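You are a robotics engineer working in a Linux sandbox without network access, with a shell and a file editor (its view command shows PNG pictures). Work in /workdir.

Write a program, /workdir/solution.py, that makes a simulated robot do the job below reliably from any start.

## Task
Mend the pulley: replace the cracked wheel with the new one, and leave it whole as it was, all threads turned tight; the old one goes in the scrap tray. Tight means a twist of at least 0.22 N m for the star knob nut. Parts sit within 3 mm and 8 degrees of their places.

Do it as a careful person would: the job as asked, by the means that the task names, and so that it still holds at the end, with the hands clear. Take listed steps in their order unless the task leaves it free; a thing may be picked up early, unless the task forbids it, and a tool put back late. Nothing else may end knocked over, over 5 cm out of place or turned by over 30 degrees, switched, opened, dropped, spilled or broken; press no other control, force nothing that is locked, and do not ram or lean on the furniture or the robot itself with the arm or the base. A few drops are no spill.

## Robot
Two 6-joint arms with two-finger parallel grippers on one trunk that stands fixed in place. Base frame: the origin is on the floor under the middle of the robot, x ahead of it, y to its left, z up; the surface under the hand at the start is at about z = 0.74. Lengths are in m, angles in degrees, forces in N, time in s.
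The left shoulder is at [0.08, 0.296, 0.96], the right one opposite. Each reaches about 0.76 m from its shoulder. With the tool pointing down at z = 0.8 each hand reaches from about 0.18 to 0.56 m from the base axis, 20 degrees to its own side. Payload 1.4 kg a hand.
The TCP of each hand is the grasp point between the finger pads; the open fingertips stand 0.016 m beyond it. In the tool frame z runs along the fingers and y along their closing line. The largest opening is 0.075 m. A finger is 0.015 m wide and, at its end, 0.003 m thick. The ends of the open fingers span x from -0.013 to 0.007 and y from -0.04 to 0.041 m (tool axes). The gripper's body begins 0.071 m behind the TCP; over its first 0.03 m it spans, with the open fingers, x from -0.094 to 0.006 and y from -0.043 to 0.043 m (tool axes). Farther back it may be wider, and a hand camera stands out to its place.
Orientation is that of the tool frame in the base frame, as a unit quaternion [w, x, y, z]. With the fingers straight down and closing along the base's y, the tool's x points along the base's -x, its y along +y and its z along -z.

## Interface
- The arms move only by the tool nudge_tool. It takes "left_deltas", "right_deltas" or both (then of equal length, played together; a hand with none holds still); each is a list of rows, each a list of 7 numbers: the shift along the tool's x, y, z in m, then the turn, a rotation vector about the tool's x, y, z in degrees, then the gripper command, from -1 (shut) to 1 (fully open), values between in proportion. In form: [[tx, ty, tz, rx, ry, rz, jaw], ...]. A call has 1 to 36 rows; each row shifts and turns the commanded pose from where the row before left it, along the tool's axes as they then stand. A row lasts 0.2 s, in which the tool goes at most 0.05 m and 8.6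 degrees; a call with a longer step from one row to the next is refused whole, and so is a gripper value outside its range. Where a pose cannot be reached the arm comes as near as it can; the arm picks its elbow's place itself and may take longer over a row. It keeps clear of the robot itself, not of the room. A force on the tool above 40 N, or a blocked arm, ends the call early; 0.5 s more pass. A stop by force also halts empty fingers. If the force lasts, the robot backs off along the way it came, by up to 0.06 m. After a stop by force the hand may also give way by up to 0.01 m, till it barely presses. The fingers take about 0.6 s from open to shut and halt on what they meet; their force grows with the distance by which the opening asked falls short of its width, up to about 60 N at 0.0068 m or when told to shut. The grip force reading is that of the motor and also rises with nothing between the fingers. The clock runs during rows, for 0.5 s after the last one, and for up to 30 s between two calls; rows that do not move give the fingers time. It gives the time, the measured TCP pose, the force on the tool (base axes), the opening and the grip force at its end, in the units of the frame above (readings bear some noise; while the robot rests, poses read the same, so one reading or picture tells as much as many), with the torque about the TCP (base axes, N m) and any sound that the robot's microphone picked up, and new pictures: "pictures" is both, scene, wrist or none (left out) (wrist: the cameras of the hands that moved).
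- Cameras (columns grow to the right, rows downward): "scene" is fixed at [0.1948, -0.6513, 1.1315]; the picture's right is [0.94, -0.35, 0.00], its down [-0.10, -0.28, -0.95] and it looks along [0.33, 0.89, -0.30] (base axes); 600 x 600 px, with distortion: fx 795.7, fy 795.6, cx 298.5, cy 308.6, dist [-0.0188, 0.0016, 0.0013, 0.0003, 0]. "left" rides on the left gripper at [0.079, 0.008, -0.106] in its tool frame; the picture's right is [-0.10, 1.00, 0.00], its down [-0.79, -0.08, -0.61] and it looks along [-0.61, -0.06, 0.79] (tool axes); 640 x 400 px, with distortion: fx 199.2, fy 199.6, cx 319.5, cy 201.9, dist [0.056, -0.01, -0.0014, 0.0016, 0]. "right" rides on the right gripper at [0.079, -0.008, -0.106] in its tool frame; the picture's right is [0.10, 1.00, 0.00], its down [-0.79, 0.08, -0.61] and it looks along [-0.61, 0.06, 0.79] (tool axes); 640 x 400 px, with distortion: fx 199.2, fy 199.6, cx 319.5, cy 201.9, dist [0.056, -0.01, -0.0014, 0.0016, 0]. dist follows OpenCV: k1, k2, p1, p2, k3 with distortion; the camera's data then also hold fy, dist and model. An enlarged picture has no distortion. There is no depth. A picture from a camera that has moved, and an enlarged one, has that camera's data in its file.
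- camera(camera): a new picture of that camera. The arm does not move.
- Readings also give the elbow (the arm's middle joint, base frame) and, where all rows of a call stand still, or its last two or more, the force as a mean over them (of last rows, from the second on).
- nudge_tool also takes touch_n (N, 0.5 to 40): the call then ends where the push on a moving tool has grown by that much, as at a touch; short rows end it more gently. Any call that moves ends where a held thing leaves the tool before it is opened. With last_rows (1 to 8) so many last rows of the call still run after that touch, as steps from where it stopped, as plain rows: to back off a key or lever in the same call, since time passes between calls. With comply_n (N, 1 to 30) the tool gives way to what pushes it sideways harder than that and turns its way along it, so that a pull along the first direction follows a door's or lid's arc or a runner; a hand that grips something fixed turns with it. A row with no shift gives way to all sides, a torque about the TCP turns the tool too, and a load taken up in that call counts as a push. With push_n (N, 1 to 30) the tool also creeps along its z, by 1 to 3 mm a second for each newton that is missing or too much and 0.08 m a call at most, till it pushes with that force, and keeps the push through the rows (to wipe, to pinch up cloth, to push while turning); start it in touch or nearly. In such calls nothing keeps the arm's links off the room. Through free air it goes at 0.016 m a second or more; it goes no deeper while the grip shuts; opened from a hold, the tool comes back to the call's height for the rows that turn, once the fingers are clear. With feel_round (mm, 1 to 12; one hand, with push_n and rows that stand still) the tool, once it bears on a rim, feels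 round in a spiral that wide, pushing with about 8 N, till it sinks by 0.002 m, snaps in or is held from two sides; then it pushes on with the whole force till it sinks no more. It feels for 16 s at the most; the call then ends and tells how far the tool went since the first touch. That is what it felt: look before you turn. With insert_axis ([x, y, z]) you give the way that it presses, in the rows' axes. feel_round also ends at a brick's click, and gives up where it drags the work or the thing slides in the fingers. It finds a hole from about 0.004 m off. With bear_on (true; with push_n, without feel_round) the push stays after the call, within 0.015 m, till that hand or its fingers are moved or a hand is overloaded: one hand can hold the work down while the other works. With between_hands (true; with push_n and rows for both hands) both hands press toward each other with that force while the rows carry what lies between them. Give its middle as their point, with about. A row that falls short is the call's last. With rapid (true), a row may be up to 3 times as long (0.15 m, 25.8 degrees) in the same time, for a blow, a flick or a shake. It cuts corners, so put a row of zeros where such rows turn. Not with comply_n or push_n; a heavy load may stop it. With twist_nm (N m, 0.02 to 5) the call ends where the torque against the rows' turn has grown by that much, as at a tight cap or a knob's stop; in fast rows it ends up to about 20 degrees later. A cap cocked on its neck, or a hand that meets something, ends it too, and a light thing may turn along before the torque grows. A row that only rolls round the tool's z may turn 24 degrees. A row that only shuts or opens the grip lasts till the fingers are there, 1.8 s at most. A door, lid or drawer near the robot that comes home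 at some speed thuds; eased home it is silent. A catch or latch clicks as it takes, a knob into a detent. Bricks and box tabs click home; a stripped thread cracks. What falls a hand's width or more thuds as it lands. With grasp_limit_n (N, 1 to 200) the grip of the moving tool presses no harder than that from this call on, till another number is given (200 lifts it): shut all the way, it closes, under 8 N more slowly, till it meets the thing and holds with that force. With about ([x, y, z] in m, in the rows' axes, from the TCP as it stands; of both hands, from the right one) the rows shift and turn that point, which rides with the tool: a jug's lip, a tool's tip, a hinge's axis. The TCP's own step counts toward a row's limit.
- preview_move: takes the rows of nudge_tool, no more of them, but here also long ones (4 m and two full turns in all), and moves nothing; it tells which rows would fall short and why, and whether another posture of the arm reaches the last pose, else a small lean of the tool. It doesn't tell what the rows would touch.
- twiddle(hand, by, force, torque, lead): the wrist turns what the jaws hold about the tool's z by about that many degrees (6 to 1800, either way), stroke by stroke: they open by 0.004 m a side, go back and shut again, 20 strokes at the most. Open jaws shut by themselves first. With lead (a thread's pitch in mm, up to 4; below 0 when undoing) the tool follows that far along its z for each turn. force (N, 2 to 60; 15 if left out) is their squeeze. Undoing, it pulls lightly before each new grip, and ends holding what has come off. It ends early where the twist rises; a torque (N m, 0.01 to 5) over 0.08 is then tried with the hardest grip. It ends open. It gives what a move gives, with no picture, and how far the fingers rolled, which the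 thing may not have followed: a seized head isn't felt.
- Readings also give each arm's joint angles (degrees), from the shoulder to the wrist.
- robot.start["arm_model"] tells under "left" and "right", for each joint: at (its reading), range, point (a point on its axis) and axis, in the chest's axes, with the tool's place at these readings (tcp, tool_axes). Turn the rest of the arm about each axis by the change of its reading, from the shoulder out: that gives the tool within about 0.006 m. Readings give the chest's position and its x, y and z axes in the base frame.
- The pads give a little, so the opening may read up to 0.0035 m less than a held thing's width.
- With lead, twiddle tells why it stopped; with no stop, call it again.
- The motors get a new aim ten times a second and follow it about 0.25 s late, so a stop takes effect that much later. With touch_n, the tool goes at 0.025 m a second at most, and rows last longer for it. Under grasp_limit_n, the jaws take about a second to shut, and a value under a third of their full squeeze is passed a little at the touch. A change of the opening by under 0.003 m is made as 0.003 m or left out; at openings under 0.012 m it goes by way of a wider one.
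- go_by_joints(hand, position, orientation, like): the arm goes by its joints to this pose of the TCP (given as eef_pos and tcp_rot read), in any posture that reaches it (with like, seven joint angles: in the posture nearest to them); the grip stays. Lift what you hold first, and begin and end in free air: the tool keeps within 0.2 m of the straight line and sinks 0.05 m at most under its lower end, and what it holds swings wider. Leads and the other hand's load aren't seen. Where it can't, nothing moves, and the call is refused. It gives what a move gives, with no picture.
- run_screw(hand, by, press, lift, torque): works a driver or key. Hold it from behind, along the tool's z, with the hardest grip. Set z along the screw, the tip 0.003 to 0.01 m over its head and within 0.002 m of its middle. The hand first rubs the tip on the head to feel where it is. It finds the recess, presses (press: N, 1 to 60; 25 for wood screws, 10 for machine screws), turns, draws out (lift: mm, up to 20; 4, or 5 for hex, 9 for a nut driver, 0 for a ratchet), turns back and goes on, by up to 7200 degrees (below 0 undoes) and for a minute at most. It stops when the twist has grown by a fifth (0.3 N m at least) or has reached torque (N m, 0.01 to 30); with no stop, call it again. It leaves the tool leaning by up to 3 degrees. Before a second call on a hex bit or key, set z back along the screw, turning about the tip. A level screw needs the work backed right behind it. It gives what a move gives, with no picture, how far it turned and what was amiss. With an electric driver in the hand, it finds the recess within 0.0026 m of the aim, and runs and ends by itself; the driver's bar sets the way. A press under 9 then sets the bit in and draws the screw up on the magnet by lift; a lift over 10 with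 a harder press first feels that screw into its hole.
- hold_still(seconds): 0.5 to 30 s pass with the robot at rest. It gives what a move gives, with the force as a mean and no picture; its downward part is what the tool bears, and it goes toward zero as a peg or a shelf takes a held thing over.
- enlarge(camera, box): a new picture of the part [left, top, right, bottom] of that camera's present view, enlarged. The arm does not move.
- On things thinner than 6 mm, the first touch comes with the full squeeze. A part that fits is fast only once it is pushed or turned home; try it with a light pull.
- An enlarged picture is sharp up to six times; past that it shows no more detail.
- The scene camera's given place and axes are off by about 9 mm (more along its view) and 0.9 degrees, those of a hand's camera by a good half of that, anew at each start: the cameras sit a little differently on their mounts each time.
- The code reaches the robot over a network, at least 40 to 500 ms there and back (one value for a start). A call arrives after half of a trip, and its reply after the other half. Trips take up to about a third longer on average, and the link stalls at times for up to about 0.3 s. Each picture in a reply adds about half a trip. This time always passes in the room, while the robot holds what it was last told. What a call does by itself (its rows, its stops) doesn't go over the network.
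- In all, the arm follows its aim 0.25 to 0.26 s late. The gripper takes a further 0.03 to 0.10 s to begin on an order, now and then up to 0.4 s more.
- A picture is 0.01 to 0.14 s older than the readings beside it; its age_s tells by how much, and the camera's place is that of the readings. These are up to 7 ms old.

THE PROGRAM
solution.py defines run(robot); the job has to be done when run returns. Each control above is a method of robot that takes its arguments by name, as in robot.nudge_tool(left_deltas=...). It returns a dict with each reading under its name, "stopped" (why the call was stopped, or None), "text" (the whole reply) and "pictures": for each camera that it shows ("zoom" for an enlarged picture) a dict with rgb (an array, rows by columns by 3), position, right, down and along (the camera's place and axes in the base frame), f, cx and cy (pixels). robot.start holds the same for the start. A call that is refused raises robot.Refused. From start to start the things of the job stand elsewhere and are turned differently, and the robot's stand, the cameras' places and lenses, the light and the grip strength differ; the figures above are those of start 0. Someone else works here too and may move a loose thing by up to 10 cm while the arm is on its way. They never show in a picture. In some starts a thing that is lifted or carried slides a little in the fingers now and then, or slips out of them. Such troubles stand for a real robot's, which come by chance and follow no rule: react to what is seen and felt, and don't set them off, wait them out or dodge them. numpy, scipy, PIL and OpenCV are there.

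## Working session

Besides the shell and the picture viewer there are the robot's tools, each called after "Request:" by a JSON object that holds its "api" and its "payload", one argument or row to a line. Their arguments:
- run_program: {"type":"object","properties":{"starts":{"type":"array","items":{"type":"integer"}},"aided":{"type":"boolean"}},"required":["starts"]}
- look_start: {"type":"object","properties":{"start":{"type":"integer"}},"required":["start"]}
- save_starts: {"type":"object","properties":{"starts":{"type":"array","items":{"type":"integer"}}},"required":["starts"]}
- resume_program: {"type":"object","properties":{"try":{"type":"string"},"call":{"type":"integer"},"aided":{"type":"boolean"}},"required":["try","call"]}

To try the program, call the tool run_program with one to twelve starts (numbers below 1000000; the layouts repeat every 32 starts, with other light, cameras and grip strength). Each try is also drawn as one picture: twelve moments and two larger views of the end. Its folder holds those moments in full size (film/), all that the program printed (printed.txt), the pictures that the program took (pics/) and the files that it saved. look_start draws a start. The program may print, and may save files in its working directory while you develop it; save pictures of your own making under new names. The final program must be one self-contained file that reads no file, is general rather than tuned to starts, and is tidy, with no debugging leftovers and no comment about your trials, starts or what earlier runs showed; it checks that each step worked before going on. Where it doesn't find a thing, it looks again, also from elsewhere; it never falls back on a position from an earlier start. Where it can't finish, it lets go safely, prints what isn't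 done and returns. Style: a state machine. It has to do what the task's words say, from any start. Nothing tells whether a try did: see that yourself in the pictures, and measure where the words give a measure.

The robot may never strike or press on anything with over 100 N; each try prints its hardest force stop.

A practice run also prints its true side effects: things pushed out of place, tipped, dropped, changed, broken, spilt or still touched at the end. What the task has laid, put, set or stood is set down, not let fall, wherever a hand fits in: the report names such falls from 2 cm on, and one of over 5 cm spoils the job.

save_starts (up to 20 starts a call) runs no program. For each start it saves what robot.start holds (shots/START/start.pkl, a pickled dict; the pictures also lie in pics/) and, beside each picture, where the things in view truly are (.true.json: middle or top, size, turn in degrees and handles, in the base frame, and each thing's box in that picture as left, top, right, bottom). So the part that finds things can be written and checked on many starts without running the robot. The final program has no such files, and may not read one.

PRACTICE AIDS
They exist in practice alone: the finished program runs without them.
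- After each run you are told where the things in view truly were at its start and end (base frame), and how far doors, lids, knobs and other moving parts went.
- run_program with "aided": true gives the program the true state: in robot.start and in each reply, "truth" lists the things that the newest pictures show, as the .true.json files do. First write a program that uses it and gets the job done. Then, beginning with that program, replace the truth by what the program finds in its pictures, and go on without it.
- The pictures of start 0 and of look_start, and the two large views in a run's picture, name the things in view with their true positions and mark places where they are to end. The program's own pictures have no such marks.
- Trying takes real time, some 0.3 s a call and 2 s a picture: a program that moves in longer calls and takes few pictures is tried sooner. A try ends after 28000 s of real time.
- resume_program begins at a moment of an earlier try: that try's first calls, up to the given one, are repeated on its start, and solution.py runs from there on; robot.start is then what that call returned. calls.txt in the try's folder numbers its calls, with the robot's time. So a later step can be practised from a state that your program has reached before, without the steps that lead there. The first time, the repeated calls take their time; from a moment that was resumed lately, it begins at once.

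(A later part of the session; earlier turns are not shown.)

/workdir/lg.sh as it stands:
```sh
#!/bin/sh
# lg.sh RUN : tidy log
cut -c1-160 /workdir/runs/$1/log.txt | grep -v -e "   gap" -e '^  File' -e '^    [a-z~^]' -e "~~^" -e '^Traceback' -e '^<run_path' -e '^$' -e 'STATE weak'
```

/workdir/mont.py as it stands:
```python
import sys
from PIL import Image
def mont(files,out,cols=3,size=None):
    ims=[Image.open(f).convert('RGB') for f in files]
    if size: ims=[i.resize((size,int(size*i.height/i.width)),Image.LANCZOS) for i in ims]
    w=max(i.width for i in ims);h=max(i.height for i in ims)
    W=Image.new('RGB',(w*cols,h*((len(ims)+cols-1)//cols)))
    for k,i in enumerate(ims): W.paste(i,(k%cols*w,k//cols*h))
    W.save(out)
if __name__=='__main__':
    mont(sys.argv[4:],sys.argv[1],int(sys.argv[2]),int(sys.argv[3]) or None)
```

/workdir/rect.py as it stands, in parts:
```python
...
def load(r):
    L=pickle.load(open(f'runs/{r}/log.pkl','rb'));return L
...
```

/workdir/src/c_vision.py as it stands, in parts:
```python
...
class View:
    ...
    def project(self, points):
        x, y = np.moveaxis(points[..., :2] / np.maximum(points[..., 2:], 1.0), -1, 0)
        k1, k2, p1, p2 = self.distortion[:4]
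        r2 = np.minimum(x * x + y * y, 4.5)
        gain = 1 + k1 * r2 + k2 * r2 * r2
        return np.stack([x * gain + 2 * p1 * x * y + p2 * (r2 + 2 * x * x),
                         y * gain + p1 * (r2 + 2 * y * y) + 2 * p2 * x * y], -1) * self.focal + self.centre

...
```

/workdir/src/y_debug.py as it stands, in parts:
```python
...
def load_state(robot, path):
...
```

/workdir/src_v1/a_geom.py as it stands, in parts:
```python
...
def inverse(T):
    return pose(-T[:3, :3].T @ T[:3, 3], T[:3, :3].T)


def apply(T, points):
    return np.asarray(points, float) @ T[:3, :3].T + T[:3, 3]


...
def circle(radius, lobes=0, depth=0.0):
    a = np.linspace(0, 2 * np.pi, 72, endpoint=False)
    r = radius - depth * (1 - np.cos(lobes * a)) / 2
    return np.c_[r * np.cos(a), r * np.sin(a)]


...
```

```bash
cd /workdir && ./lg.sh 025_start0 | grep -n -A70 "== STRIP" | head -120; ls runs/025_start0
```

```text
105:== STRIP
106-STATE st003_STRIP.pkl call 204 t 499 cpu 16
107-pick washer 1 left merit 10.0 heading -13 tilt 14
108-   sight washer 1 0.72 90 [-0.79 36.22 47.  ] lean 0.0 TRUE [ 0. 36. 47.] t0
109-   sight washer 1 0.74 176 [-0.76 36.31 47.09] lean 0.1 TRUE [ 0. 36. 47.] t0
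110-   at [ 0.63  0.42  0.42  0.18  0.17 -0.01] F [ 1.2 -1.1  1.5]
111-   gripped 0.70 [ 0.64 -0.28  0.01 -0.42 -1.2  -0.  ]
112-   load 0.82 72 [-66.67 159.91  16.47] change [ 4.78  0.06 -4.06 -1.49  4.66 -0.03] TRUE [-71. 160.  21.] t1
113-   down [-73.67 160.37   5.14] F [0.4 0.6 0.8] strain [-2.54  0.4  -2.89]
114-   down [-75.26 159.87  -1.67] F [-0.1  0.4  0.9] strain [-2.53  0.68 -2.61]
115-   down [-75.41 159.68  -3.15] F [ 1.1 -0.3  2.7] strain [-2.81  1.   -4.11]
116-   sight washer 1 0.81 97 [-80.84 159.6   -0.02] lean 0.0 TRUE [-81. 159.   0.] t0
117-pick washer 2 left merit 10.0 heading -21 tilt 14
118-   sight washer 2 0.73 91 [  0.35 -35.05  47.  ] lean 0.1 TRUE [  1. -35.  47.] t0
119-   sight washer 2 0.72 174 [  0.4  -35.15  46.97] lean 0.1 TRUE [  1. -35.  47.] t0
120-   at [ 0.17 -0.16  0.61 -0.08 -0.06  0.04] F [1.2 0.1 1.5]
121-   gripped 0.67 [ 0.38 -0.21  0.01 -0.66 -1.01  0.  ]
122-   load 0.67 70 [-74.62 207.52  18.02] change [ 0.6   0.58  0.67  0.68  3.46 -0.01] TRUE [-75. 207.  17.] t1
123-   down [-73.45 211.42   3.71] F [ 1.  -0.1  0.9] strain [-2.05 -0.43 -3.68]
124-   down [-74.27 210.74   0.72] F [-0.3 -1.1  3.5] strain [-3.3 -1.2 -5.8]
125-   down [-74.32 210.64   0.64] F [ 0.2 -0.4  4.5] strain [-4.23 -1.23 -8.7 ]
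126-   sight washer 2 0.79 97 [-74.87 209.96  -0.  ] lean 0.0 TRUE [-75. 210.   0.] t0
127-pick cover left merit 9.0 heading -90 tilt 14
128-   sight cover 0.84 226 [ 0.68  0.87 41.97] lean 0.1 TRUE [ 1.   1.  41.6] t0
129-   sight cover 0.89 450 [ 0.75  0.7  41.87] lean 0.0 TRUE [ 1.   1.  41.6] t0
130-   at [ 0.09 -1.05 -0.78  0.12  0.17 -0.23] F [-3.   0.7 -0.1]
131-   gripped 0.91 [-0.09 -0.07 -0.01 -0.15  0.38 -0.13]
132-   load 0.91 211 [  2.58 218.96  33.92] change [-0.04  0.13 -0.15  0.2  -0.19 -0.05] TRUE [  3.  219.   33.6] t1
133-   down [  1.78 221.55  17.62] F [-0.8  0.3  4.2] strain [ -9.11  -5.79 -16.82]
134-!!TROUBLE STRIP something is in the way of the cover
135-STATE st004_trouble.pkl call 269 t 618 cpu 20
136-== RECOVER
137-STATE st006_RECOVER.pkl call 269 t 618 cpu 20
138-   load 0.83 202 [ -2.91 219.43  20.86] change [-0.07 -0.37  0.42 -9.64  0.53 -0.57] TRUE [ -3. 220.  22.] t11
139-   down [  0.1  219.38  18.66] F [-0.4  0.8  3.6] strain [ -7.35  -6.56 -16.27]
140-!!TROUBLE RECOVER something is in the way of the cover
141-STATE st007_trouble.pkl call 275 t 630 cpu 20
142-== RECOVER
143-STATE st009_RECOVER.pkl call 275 t 630 cpu 20
144-   load 0.88 177 [ -3.36 217.81  19.61] change [ -0.    -0.62  -1.44 -10.87  -0.18  -0.05] TRUE [ -3. 218.  22.] t11
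145-   down [  2.66 220.35  15.68] F [ 0.1 -0.5 -2.3] strain [1.71 5.06 3.57]
146-   down [  1.08 220.63  10.63] F [ 0.3  0.1 -2.1] strain [1.32 4.53 1.48]
147-   down [  1.02 220.51  10.46] F [-1.8 -0.5  0.4] strain [ 0.63  4.51 -1.32]
148-   down [  1.15 220.55  10.46] F [-2.6  0.5  0.7] strain [-0.12  4.07 -4.32]
149-   down [  1.04 220.9   10.15] F [-2.5 -1.   0.7] strain [-0.02  4.08 -7.02]
150-   down [  1.14 221.11  10.16] F [-0.6 -0.7  3.3] strain [ -0.03   3.78 -10.02]
151-   sight cover 0.93 209 [  0.77 219.51  10.01] lean 0.0 TRUE [  1.  219.    9.6] t0
152:== STRIP
153-STATE st010_STRIP.pkl call 292 t 660 cpu 21
154-pick spacer 1 left merit 9.7 heading -13 tilt 14
155-   sight spacer 1 0.67 70 [-1.93 36.75 29.47] lean 0.0 TRUE [ 0. 36. 29.] t0
156-   sight spacer 1 0.66 140 [-1.83 36.33 29.5 ] lean 0.0 TRUE [ 0. 36. 29.] t0
157-   at [ 0.03  0.11 -0.55  0.07 -0.13  0.06] F [-0.5  0.7  0.6]
158-   gripped 0.76 [ 0.98  0.22 -0.01  0.41  2.37 -0.  ]
159-   load 0.98 46 [-73.96  -7.75  21.73] change [ 0.07 -0.17  0.18 -1.2  -1.77 -0.03] TRUE [-74.  -8.  21.] t3
160-   down [-79.16 -10.24   0.69] F [-1.2  0.6  0.3] strain [-0.55 -0.49 -3.88]
161-   down [-79.15 -10.42   0.37] F [-2.7  1.   3.2] strain [ 0.22 -0.25 -6.58]
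162-   down [-79.11 -10.58   0.26] F [-0.7  0.2  5.4] strain [ 0.75 -0.08 -9.48]
163-   sight spacer 1 0.92 77 [-79.46 -10.7   -0.01] lean 0.0 TRUE [-79. -11.   0.] t0
164-== SCRAP
165-STATE st011_SCRAP.pkl call 314 t 699 cpu 22
166-pick cracked wheel left merit 7.6 heading -28 tilt 34
167-   sight cracked wheel 0.71 255 [-0.58 36.2   9.04] lean 0.0 TRUE [ 0. 36.  9.] t0
168-   sight cracked wheel 0.65 510 [-0.52 36.16  8.94] lean 0.1 TRUE [ 0. 36.  9.] t0
169-   at [ 1.09  0.18 -0.16 -0.15 -0.17  0.17] F [ 0.  -0.2  1.1]
170-   gripped 0.54 [ 0.42  0.38  0.    0.01 -0.15 -0.  ]
171-   sight scrap tray 0.89 152 [   9.67 -289.17   -0.06] lean 0.2 TRUE [  10.  -290.    -0.5] t0
172-   load 0.48 276 [   9.96 -287.72   19.25] change [ 0.7  -0.59 -0.61 -0.19 -0.51 -0.01] TRUE [   9. -288.   19.] t1
173-   down [   9.85 -290.7     5.13] F [ 1.  -0.9  0.7] strain [-1.12 -1.03 -3.77]
174-   down [   9.91 -290.57    4.91] F [-1.2  1.4  0.2] strain [-0.94  0.15 -6.57]
175-   down [  10.04 -290.67    4.57] F [1.3 0.7 2.5] strain [-1.39  0.97 -9.27]
176-   down [   9.9  -290.53    4.37] F [-1.1  1.5  2.5] strain [ -1.04   2.25 -12.07]
177-   down [   9.82 -290.69    4.31] F [ 0.6 -1.4  4.4] strain [ -1.61   2.76 -14.97]
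178-   sight cracked wheel 0.40 286 [  10.08 -290.67    4.02] lean 0.1 TRUE [  10. -291.    4.] t0
179-   sight cracked wheel 0.46 572 [  10.26 -290.55    4.08] lean 0.2 TRUE [  10. -291.    4.] t0
180-!!TROUBLE SCRAP the cracked wheel is not where it should be
181-STATE st012_trouble.pkl call 342 t 751 cpu 26
182-== RECOVER
183-STATE st014_RECOVER.pkl call 342 t 751 cpu 26
184-STATE spot3.pkl call 348 t 773 cpu 27
185-      candidate cracked wheel 0.38 590 [   9.67 -291.17    4.48] [0.01 0.01 1.  ]
186-      candidate cracked wheel 0.38 586 [   9.26 -291.69    5.35] [0.01 0.03 1.  ]
187-      candidate cracked wheel 0.27 538 [  10.31 -291.11    8.27] [-0.27 -0.11  0.96]
188-      candidate cracked wheel 0.32 382 [  -6.11 -260.     29.6 ] [0.   0.9  0.44]
189-      candidate cracked wheel 0.48 450 [ -22.27 -322.74   34.91] [-0.   -1.   -0.03]
190-      candidate cracked wheel 0.49 422 [  -5.45 -358.49   28.12] [0.   1.   0.03]
191-      candidate cracked wheel 0.39 394 [ -98.64 -205.81   26.91] [-1. -0.  0.]
192-      candidate cracked wheel 0.29 592 [  -6.01 -343.42   34.41] [-0.21  0.98  0.  ]
193-      candidate cracked wheel 0.34 390 [  12.05 -330.54   27.87] [ 0.29 -0.96  0.02]
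194-STATE spot4.pkl call 350 t 784 cpu 33
195-      candidate cracked wheel 0.40 586 [   9.81 -291.4     4.88] [-0.    0.02  1.  ]
196-      candidate cracked wheel 0.31 554 [   9.82 -291.13    8.69] [-0.03 -0.26  0.96]
197-      candidate cracked wheel 0.41 592 [   9.8  -291.77    5.46] [-0.01  0.02  1.  ]
198-      candidate cracked wheel 0.40 576 [  41.58 -299.91   32.8 ] [0.96 0.   0.29]
199-      candidate cracked wheel 0.41 384 [ -51.89 -300.67   33.66] [ 0.98 -0.1  -0.15]
200-      candidate cracked wheel 0.27 632 [  -1.81 -348.58   32.83] [0.15 0.9  0.41]
201-      candidate cracked wheel 0.35 470 [  42.17 -302.53   31.  ] [0.96 0.01 0.29]
202-      candidate cracked wheel 0.38 626 [  31.74 -315.73   54.54] [ 0.91 -0.04  0.4 ]
203-      candidate cracked wheel 0.45 348 [ -34.1  -302.76   34.98] [-0.99 -0.01  0.15]
204-STATE spot5.pkl call 352 t 794 cpu 40
205-      candidate cracked wheel 0.45 580 [  10.   -291.14    3.93] [0.   0.01 1.  ]
206-      candidate cracked wheel 0.45 580 [   9.83 -291.11    4.32] [0.   0.01 1.  ]
207-      candidate cracked wheel 0.46 580 [   9.76 -291.33    4.42] [0.   0.02 1.  ]
208-      candidate cracked wheel 0.43 596 [  -1.11 -262.22   34.48] [0.   0.96 0.29]
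209-      candidate cracked wheel 0.29 624 [ -18.42 -337.57   54.61] [0.04 1.   0.08]
210-      candidate cracked wheel 0.35 406 [ -12.33 -319.23   34.66] [ 0.03 -1.    0.06]
211-      candidate cracked wheel 0.25 394 [ -15.57 -249.73   32.74] [ 0.43 -0.9   0.01]
212-      candidate cracked wheel 0.32 630 [  18.12 -338.87   35.96] [-0.06  1.    0.04]
213-      candidate cracked wheel 0.30 386 [ -10.92 -317.94   30.05] [ 0.2  -0.98 -0.06]
214-STATE spot6.pkl call 354 t 806 cpu 47
215-      candidate cracked wheel 0.43 354 [-126.21  -67.66   16.01] [0.92 0.01 0.39]
216-      candidate cracked wheel 0.33 642 [ -12.92 -261.36   40.23] [ 0.66 -0.04  0.75]
217-      candidate cracked wheel 0.67 169 [-10.65 -40.67  83.91] [ 0.58 -0.01  0.81]
218-      candidate cracked wheel 0.41 364 [-126.29 -100.72   16.44] [0.92 0.01 0.38]
219-      candidate cracked wheel 0.30 405 [ -25.32 -268.36   44.22] [0.75 0.05 0.66]
220-      candidate cracked wheel 0.48 195 [-12.73 -39.91  78.55] [0.71 0.12 0.69]
221-      candidate cracked wheel 0.37 638 [ -49.76 -277.49   29.08] [ 0.73 -0.05  0.69]
222-      candidate cracked wheel 0.39 638 [ -31.17 -221.85   59.85] [-0.02 -1.    0.02]
calls.txt
film
film.png
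log.txt
o005_trouble.png
o008_trouble.png
o013_trouble.png
o016_trouble.png
o019_trouble.png
o022_trouble.png
o025_trouble.png
o028_trouble.png
o031_trouble.png
o034_trouble.png
pics
printed.txt
solution.py
spot1.args
spot1.pkl
spot10.args
spot10.pkl
spot11.args
spot11.pkl
spot12.args
spot12.pkl
spot13.args
spot13.pkl
spot14.args
spot14.pkl
spot2.args
spot2.pkl
spot3.args
spot3.pkl
spot4.args
spot4.pkl
spot5.args
spot5.pkl
spot6.args
spot6.pkl
spot7.args
spot7.pkl
spot8.args
spot8.pkl
spot9.args
spot9.pkl
st001_SURVEY.pkl
st002_KNOBS_OFF.pkl
st003_STRIP.pkl
st004_trouble.pkl
st006_RECOVER.pkl
st007_trouble.pkl
st009_RECOVER.pkl
st010_STRIP.pkl
st011_SCRAP.pkl
st012_trouble.pkl
st014_RECOVER.pkl
st015_trouble.pkl
st017_RECOVER.pkl
st018_trouble.pkl
st020_RECOVER.pkl
st021_trouble.pkl
st023_RECOVER.pkl
st024_trouble.pkl
st026_RECOVER.pkl
st027_trouble.pkl
st029_RECOVER.pkl
st030_trouble.pkl
st032_RECOVER.pkl
st033_trouble.pkl
st035_GIVE_UP.pkl
```

```bash
cd /workdir && ls -la --time-style=full-iso runs/025_start0/solution.py runs/025_start0/film.png runs/025_start5/film.png runs/025_start0/st001_SURVEY.pkl && python3 mont.py /tmp/m.png 1 1280 runs/025_start0/o005_trouble.png runs/025_start0/o008_trouble.png runs/025_start0/o013_trouble.png; ./lg.sh 025_start5 | grep -A28 "pick cover" | head -70
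```

```text
-rw-r--r-- 1 agent agent 1184304 1970-01-01 00:00:00.000000000 +0000 runs/025_start0/film.png
-rw-r--r-- 1 agent agent  101393 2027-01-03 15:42:12.627785715 +0000 runs/025_start0/solution.py
-rw-r--r-- 1 agent agent   26125 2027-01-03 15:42:14.362085915 +0000 runs/025_start0/st001_SURVEY.pkl
-rw-r--r-- 1 agent agent 1251050 1970-01-01 00:00:00.000000000 +0000 runs/025_start5/film.png
pick cover left merit 9.1 heading -90 tilt 14
   sight cover 0.93 227 [ 0.47  0.43 41.97] lean 0.1 TRUE [ 1.   1.  41.6] t0
   sight cover 0.94 450 [ 0.48  0.5  41.97] lean 0.1 TRUE [ 1.   1.  41.6] t0
   at [-0.45  0.43 -1.1  -0.11  0.17 -0.18] F [-1.6  0.5  0.4]
   gripped 0.92 [-0.56 -0.19 -0.   -0.06  0.87  0.04]
   !! call 244 stopped in row 5 (left hand): the held thing left the tool; the commanded pose is now the measured one None
!!TROUBLE STRIP the cover slipped out of the fingers
STATE st004_trouble.pkl call 244 t 558 cpu 18
== RECOVER
STATE st006_RECOVER.pkl call 244 t 558 cpu 18
   on stud? 0.80 532 [-0.1   0.63 41.75] TRUE [ 0.   1.  41.6] t0
== STRIP
STATE st007_STRIP.pkl call 249 t 568 cpu 19
pick cover left merit 9.1 heading -90 tilt 14
   sight cover 0.92 225 [-0.31  0.66 41.82] lean 0.0 TRUE [ 0.   1.  41.6] t0
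   sight cover 0.93 452 [-0.28  0.67 41.83] lean 0.1 TRUE [ 0.   1.  41.6] t0
   at [ 0.48  0.33  0.05  0.16  0.15 -0.18] F [-0.2 -0.2 -0.6]
   gripped 0.92 [ 0.14 -0.19 -0.   -0.18  0.51 -0.01]
   load 0.92 205 [ -2.02 217.92  27.62] change [-0.01  0.08 -0.1   0.03 -0.1   0.04] TRUE [ -2.  218.   27.6] t0
   down [ -0.18 220.68  12.56] F [ 0.1  0.6 -2.2] strain [3.67 0.9  4.54]
   down [ -0.65 220.55  10.08] F [-1.6  0.7 -1.5] strain [4.22 1.1  3.  ]
   down [ -0.63 220.52   9.84] F [-1.   0.  -0.9] strain [4.67 0.59 0.2 ]
   down [ -0.16 220.8    9.35] F [-3.  -0.4  1.3] strain [ 4.53  1.11 -2.2 ]
   down [  0.02 220.54   9.17] F [0.5 0.3 4.7] strain [ 4.42  0.76 -5.1 ]
   sight cover 0.94 239 [ -0.25 220.68   9.98] lean 0.1 TRUE [  0.  221.    9.6] t0
pick spacer 1 left merit 9.8 heading -20 tilt 14
   sight spacer 1 0.84 69 [-1.05 37.01 29.5 ] lean 0.0 TRUE [ 0. 36. 29.] t0
   sight spacer 1 0.80 142 [-0.58 36.72 29.49] lean 0.1 TRUE [ 0. 36. 29.] t0
   at [-0.21 -0.62  0.32  0.04 -0.12 -0.06] F [-0.2  0.3  0.7]
   gripped 0.80 [-0.07  0.68  0.    0.36  1.45  0.01]
   load 1.00 46 [-74.89  -7.56  19.38] change [-0.04  0.2  -0.23 -0.96 -0.31 -0.01] TRUE [-75.  -8.  19.] t1
   down [-80.36 -10.37   1.34] F [-1.6  1.   0.5] strain [ 1.35 -0.4  -1.14]
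   down [-80.24 -10.84   0.4 ] F [-0.7  0.7  2.9] strain [ 2.82  0.33 -3.14]
   down [-80.08 -10.74   0.08] F [-0.4  0.   6. ] strain [ 3.78  0.23 -5.84]
   sight spacer 1 0.91 77 [-80.12 -11.03  -0.01] lean 0.0 TRUE [-80. -12.   0.] t0
== SCRAP
STATE st008_SCRAP.pkl call 296 t 649 cpu 21
pick cracked wheel left merit 9.6 heading -20 tilt 30
   sight cracked wheel 0.70 258 [-0.87 36.62  9.03] lean 0.0 TRUE [ 0. 36.  9.] t0
   sight cracked wheel 0.72 520 [-0.68 36.44  9.04] lean 0.1 TRUE [ 0. 36.  9.] t0
   at [ 0.25  0.94 -1.48  0.04  0.19  0.24] F [ 0.5 -0.3 -0.3]
   gripped 0.59 [ 0.07  0.54 -0.04  0.12 -0.2  -0.  ]
```

View /tmp/m.png

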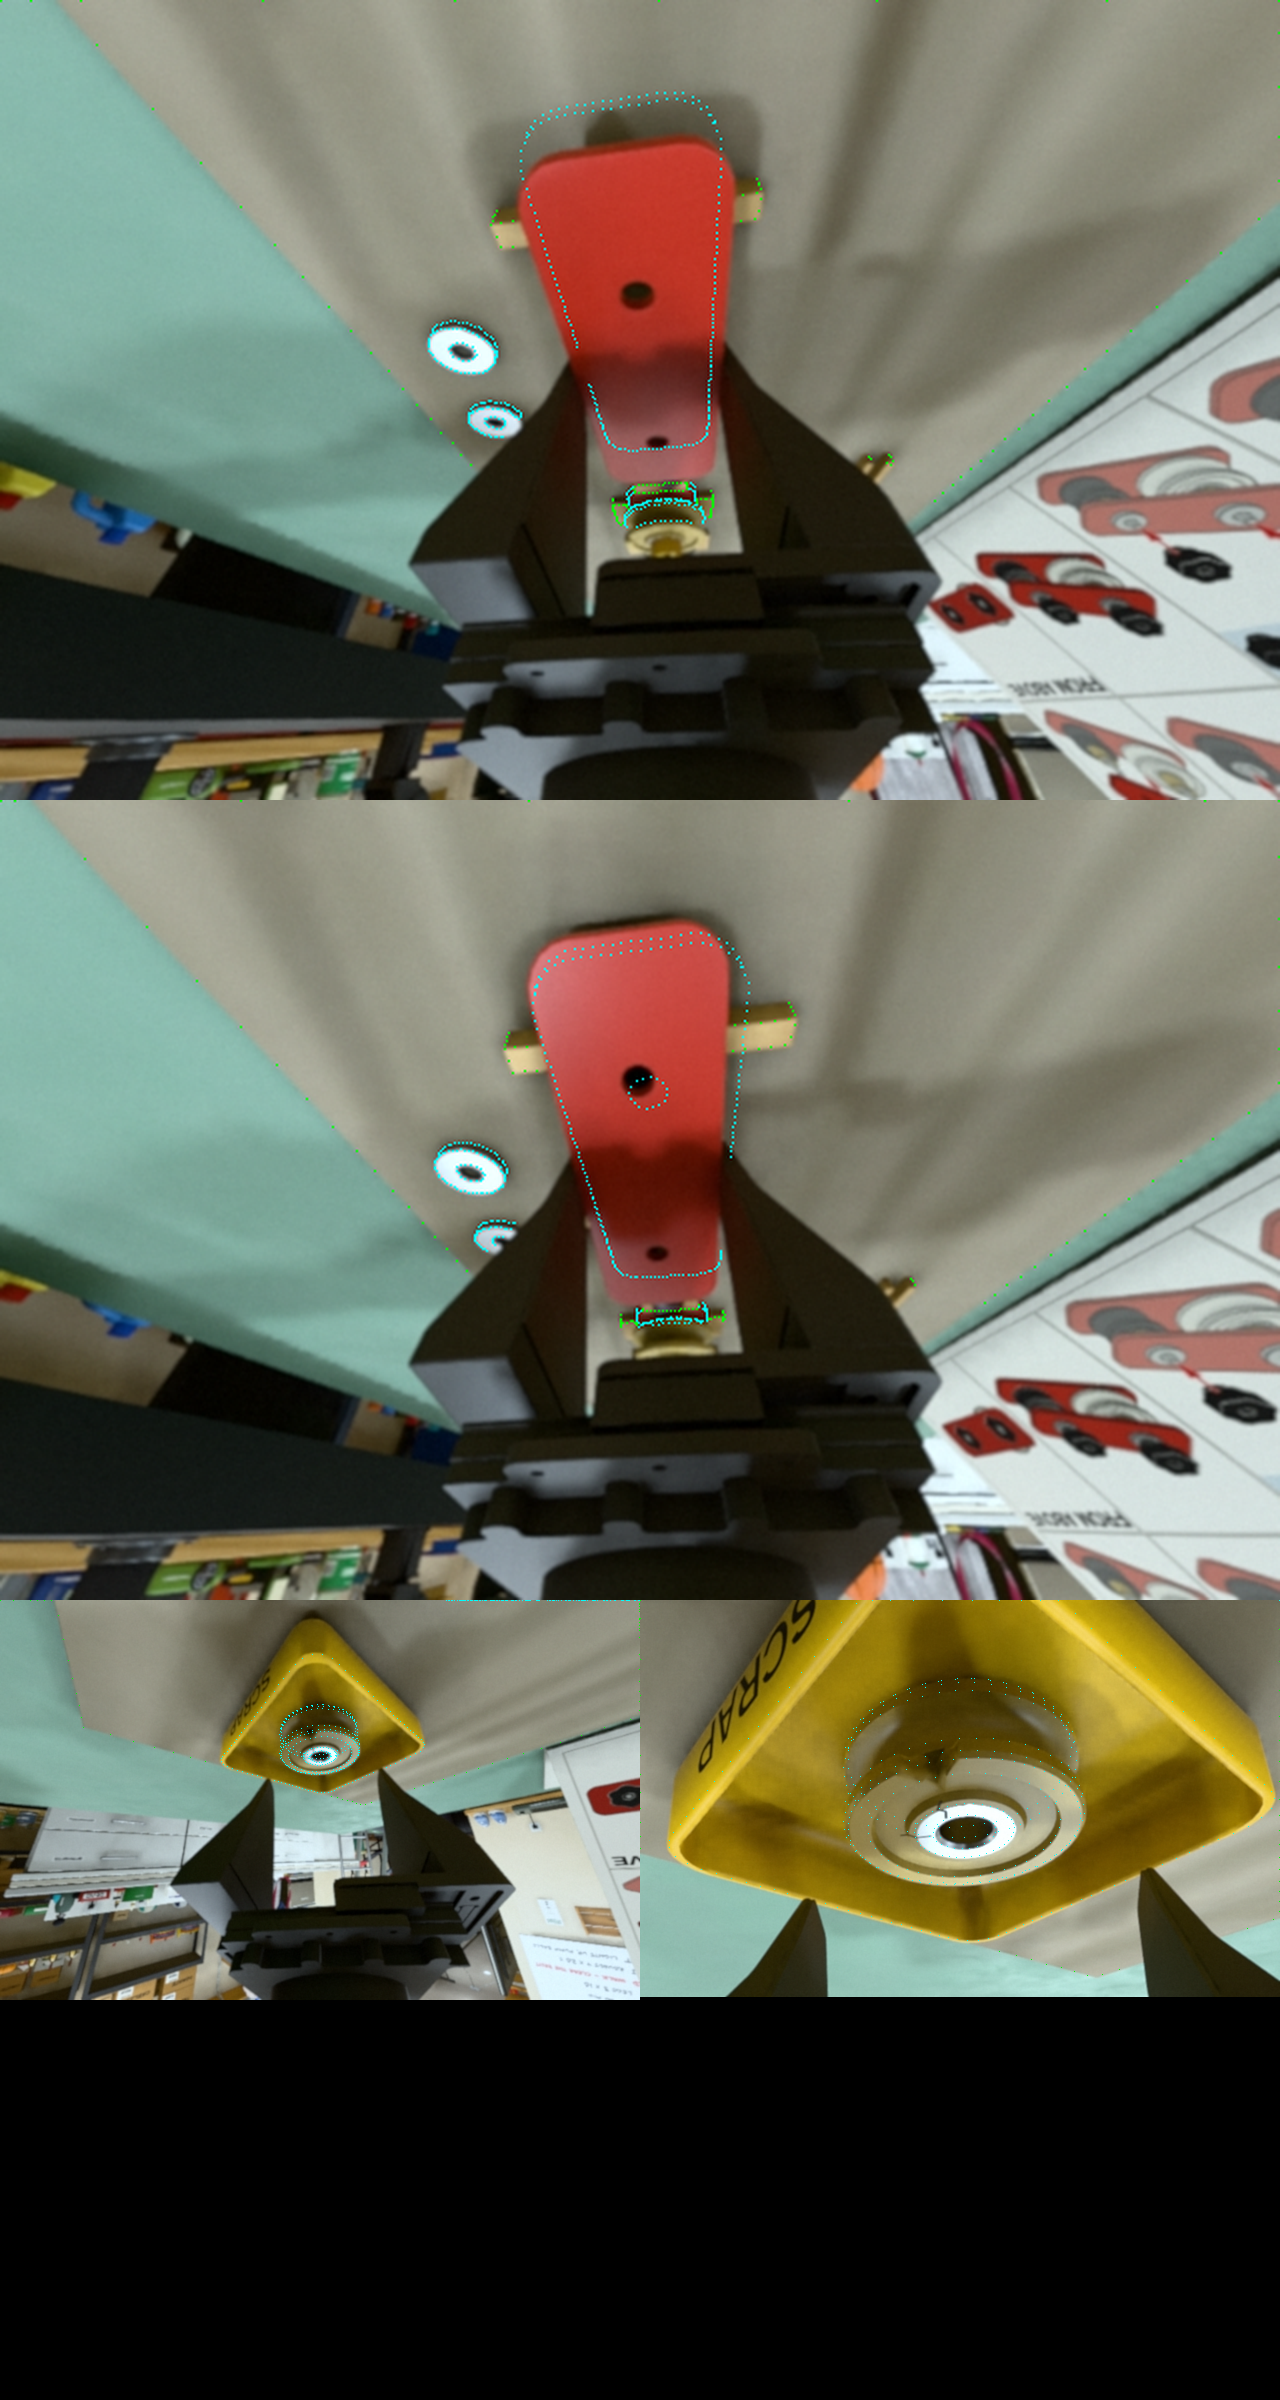

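```bash
cd /workdir && ls -la --time-style=full-iso runs/025_start0/*.pkl runs/025_start5/st*.pkl | awk '{print $7,$9}' | sed 's/\.[0-9]* / /' | grep -v spot | sed -n '1,9p;21,32p;42,50p'; ./lg.sh 025_start0 | sed -n '1,104p' | grep -v -e stroke -e "sight knob" -e candidate | head -60;  ./lg.sh 025_start0 | grep -B3 -A3 "down" | sed -n '1,30p'
```

```text
15:42:14 runs/025_start0/st001_SURVEY.pkl
15:43:25 runs/025_start0/st002_KNOBS_OFF.pkl
16:00:03 runs/025_start0/st003_STRIP.pkl
16:04:02 runs/025_start0/st004_trouble.pkl
16:04:02 runs/025_start0/st006_RECOVER.pkl
16:04:41 runs/025_start0/st007_trouble.pkl
16:04:41 runs/025_start0/st009_RECOVER.pkl
16:05:44 runs/025_start0/st010_STRIP.pkl
16:06:44 runs/025_start0/st011_SCRAP.pkl
16:23:54 runs/025_start0/st029_RECOVER.pkl
16:26:52 runs/025_start0/st030_trouble.pkl
16:26:52 runs/025_start0/st032_RECOVER.pkl
16:29:55 runs/025_start0/st033_trouble.pkl
16:29:55 runs/025_start0/st035_GIVE_UP.pkl
15:42:18 runs/025_start5/st001_SURVEY.pkl
15:43:09 runs/025_start5/st002_KNOBS_OFF.pkl
15:59:32 runs/025_start5/st003_STRIP.pkl
16:02:38 runs/025_start5/st004_trouble.pkl
16:02:39 runs/025_start5/st006_RECOVER.pkl
16:02:47 runs/025_start5/st007_STRIP.pkl
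16:05:04 runs/025_start5/st008_SCRAP.pkl
16:19:50 runs/025_start5/st023_RECOVER.pkl
16:22:34 runs/025_start5/st024_trouble.pkl
16:22:34 runs/025_start5/st026_RECOVER.pkl
16:25:20 runs/025_start5/st027_trouble.pkl
16:25:20 runs/025_start5/st029_RECOVER.pkl
16:27:54 runs/025_start5/st030_trouble.pkl
16:27:55 runs/025_start5/st032_GIVE_UP.pkl
== SURVEY
STATE st001_SURVEY.pkl call 0 t 0 cpu 0
calibrate 0.88 [-4.48 -6.3  -6.98 -0.11 -0.2   0.47]
   first fit 0.37 553 [523.6  134.29] 0.0
   first fit 0.25 573 [523.6  134.29] -30.0
calibrate 0.91 [ 0.03  0.02 -0.26  0.04 -0.   -0.02]
calibrate 0.93 [ 0.06 -0.05  0.41 -0.1  -0.15  0.12]
   first fit 0.74 694 [514.37 184.17] 0.0
met right [514.37 184.17 749.  ]
   (look 0.87 939 [ 0.17  0.12 -2.19 -0.14  0.11  0.04] )
STATE spot1.pkl call 20 t 37 cpu 3
STATE spot2.pkl call 20 t 37 cpu 4
calibrate 0.93 [ 2.76 -3.77 -4.19 -0.04 -0.07 -0.16]
   first fit 0.80 736 [506.19 162.05] 0.0
met left [506.19 162.05 749.  ]
   (look 0.87 802 [ 0.59 -1.7   1.56 -0.18  0.13  0.2 ] )
way 0 0.6360294117647058
way 180 0.25735294117647056
== KNOBS_OFF
STATE st002_KNOBS_OFF.pkl call 31 t 64 cpu 7
unscrew knob 1 -12.877237585000348 120 14
   pull 1.6 [-1.1  0.3 -3.1]
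   pull 1.2 [-0.9  0.7 -3.6]
   pull 8.2 [ 0.7  0.6 -0.9]
   block 0.70 [ 0.27  0.1  -0.56  0.07  0.   -0.15]
   load 0.78 114 [-69.76  97.99  20.05] change [-0.09 -0.1  -0.09  0.98  2.44  1.56] TRUE [-70.   98.   20.5] t1
   down [-70.36  99.81  -0.25] F [-0.6  0.2  1. ] strain [-0.82  1.03 -2.1 ]
   down [-70.17 100.17  -0.42] F [0.3 0.6 5. ] strain [-1.5   1.02 -4.9 ]
unscrew knob 2 -21.27116857534076 120 14
   pull 1.4 [-2.2  1.6 -5.1]
   pull 19.5 [ 1.  -0.2 -1.2]
   block 0.63 [-0.69 -0.63 -0.17 -0.3   0.7   0.03]
   load 0.79 109 [-77.53  38.65  23.87] change [ 0.5  -0.5   0.72 -0.47  0.88  0.94] TRUE [-78.   39.   24.5] t1
   down [-81.43  39.97  -0.13] F [ 0.3 -0.2  0.5] strain [-2.29  1.18 -2.62]
   down [-81.4   39.92  -0.34] F [-0.9  0.7  3.2] strain [-2.09  1.24 -5.42]
   pull 8.2 [ 0.7  0.6 -0.9]
   block 0.70 [ 0.27  0.1  -0.56  0.07  0.   -0.15]
   load 0.78 114 [-69.76  97.99  20.05] change [-0.09 -0.1  -0.09  0.98  2.44  1.56] TRUE [-70.   98.   20.5] t1
   down [-70.36  99.81  -0.25] F [-0.6  0.2  1. ] strain [-0.82  1.03 -2.1 ]
   down [-70.17 100.17  -0.42] F [0.3 0.6 5. ] strain [-1.5   1.02 -4.9 ]
   sight knob 1 0.88 128 [-70.74 100.46  -0.03] lean 0.0 TRUE [-71.  100.   -0.5] t0
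unscrew knob 2 -21.27116857534076 120 14
   sight knob 2 0.83 238 [  0.23 -35.65  50.84] lean 0.3 TRUE [  0.  -36.   50.5] t0
--
   pull 19.5 [ 1.  -0.2 -1.2]
   block 0.63 [-0.69 -0.63 -0.17 -0.3   0.7   0.03]
   load 0.79 109 [-77.53  38.65  23.87] change [ 0.5  -0.5   0.72 -0.47  0.88  0.94] TRUE [-78.   39.   24.5] t1
   down [-81.43  39.97  -0.13] F [ 0.3 -0.2  0.5] strain [-2.29  1.18 -2.62]
   down [-81.4   39.92  -0.34] F [-0.9  0.7  3.2] strain [-2.09  1.24 -5.42]
   sight knob 2 0.83 129 [-81.56  40.84  -0.02] lean 0.0 TRUE [-82.   41.   -0.5] t0
== STRIP
STATE st003_STRIP.pkl call 204 t 499 cpu 16
--
   at [ 0.63  0.42  0.42  0.18  0.17 -0.01] F [ 1.2 -1.1  1.5]
   gripped 0.70 [ 0.64 -0.28  0.01 -0.42 -1.2  -0.  ]
   load 0.82 72 [-66.67 159.91  16.47] change [ 4.78  0.06 -4.06 -1.49  4.66 -0.03] TRUE [-71. 160.  21.] t1
   down [-73.67 160.37   5.14] F [0.4 0.6 0.8] strain [-2.54  0.4  -2.89]
   down [-75.26 159.87  -1.67] F [-0.1  0.4  0.9] strain [-2.53  0.68 -2.61]
   down [-75.41 159.68  -3.15] F [ 1.1 -0.3  2.7] strain [-2.81  1.   -4.11]
   sight washer 1 0.81 97 [-80.84 159.6   -0.02] lean 0.0 TRUE [-81. 159.   0.] t0
pick washer 2 left merit 10.0 heading -21 tilt 14
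   sight washer 2 0.73 91 [  0.35 -35.05  47.  ] lean 0.1 TRUE [  1. -35.  47.] t0
--
   at [ 0.17 -0.16  0.61 -0.08 -0.06  0.04] F [1.2 0.1 1.5]
   gripped 0.67 [ 0.38 -0.21  0.01 -0.66 -1.01  0.  ]
```

```bash
cd /workdir && ls runs/025_start0/pics | grep -c png; ls runs/025_start0/pics | sed -n '1,6p'; sed -n '255,272p' runs/025_start0/calls.txt | cut -c1-150; cat > t25.py <<'E'
import pickle,numpy as np,glob
for f in sorted(glob.glob('runs/025_start0/st*.pkl'))[:9]:
    d=pickle.load(open(f,'rb'))
    if d['truth']: print(f[-18:],[(np.round(np.array(t['centre'])*1000-d['origin']).tolist(),round(t['tilt'])) for t in d['truth'] if 'knob' in t['name']])
E
python3 t25.py
```

```text
247
000_left.json
000_left.png
000_right.json
000_right.png
000_scene.json
000_scene.png
255 593.8 s nudge_tool
256 594.1 s camera
257 594.5 s enlarge
258 596.9 s nudge_tool
259 598.4 s nudge_tool
260 598.8 s enlarge
261 601.1 s nudge_tool
262 602.9 s nudge_tool
263 604.5 s nudge_tool
264 609.4 s nudge_tool
265 611.6 s nudge_tool
266 613.4 s nudge_tool
267 615.0 s nudge_tool
268 616.6 s nudge_tool
269 618.5 s nudge_tool
270 620.7 s nudge_tool
271 622.5 s nudge_tool
272 624.6 s nudge_tool
0/st001_SURVEY.pkl [([0.0, 36.0, 61.0], 0), ([0.0, -36.0, 61.0], 0)]
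t002_KNOBS_OFF.pkl [([0.0, 36.0, 61.0], 0), ([0.0, -36.0, 61.0], 0)]
t0/st003_STRIP.pkl [([-71.0, 100.0, 10.0], 0), ([-82.0, 41.0, 10.0], 0)]
/st004_trouble.pkl [([-6.0, 139.0, 17.0], 90), ([-82.0, 41.0, 10.0], 0)]
/st006_RECOVER.pkl [([-6.0, 139.0, 17.0], 90), ([-82.0, 41.0, 10.0], 0)]
/st007_trouble.pkl [([-5.0, 137.0, 17.0], 90), ([-82.0, 41.0, 10.0], 0)]
/st009_RECOVER.pkl [([-5.0, 137.0, 17.0], 90), ([-82.0, 41.0, 10.0], 0)]
t0/st010_STRIP.pkl [([-2.0, 124.0, 17.0], 90), ([-82.0, 41.0, 10.0], 0)]
t0/st011_SCRAP.pkl [([-2.0, 124.0, 17.0], 90), ([-82.0, 41.0, 10.0], 0)]
```

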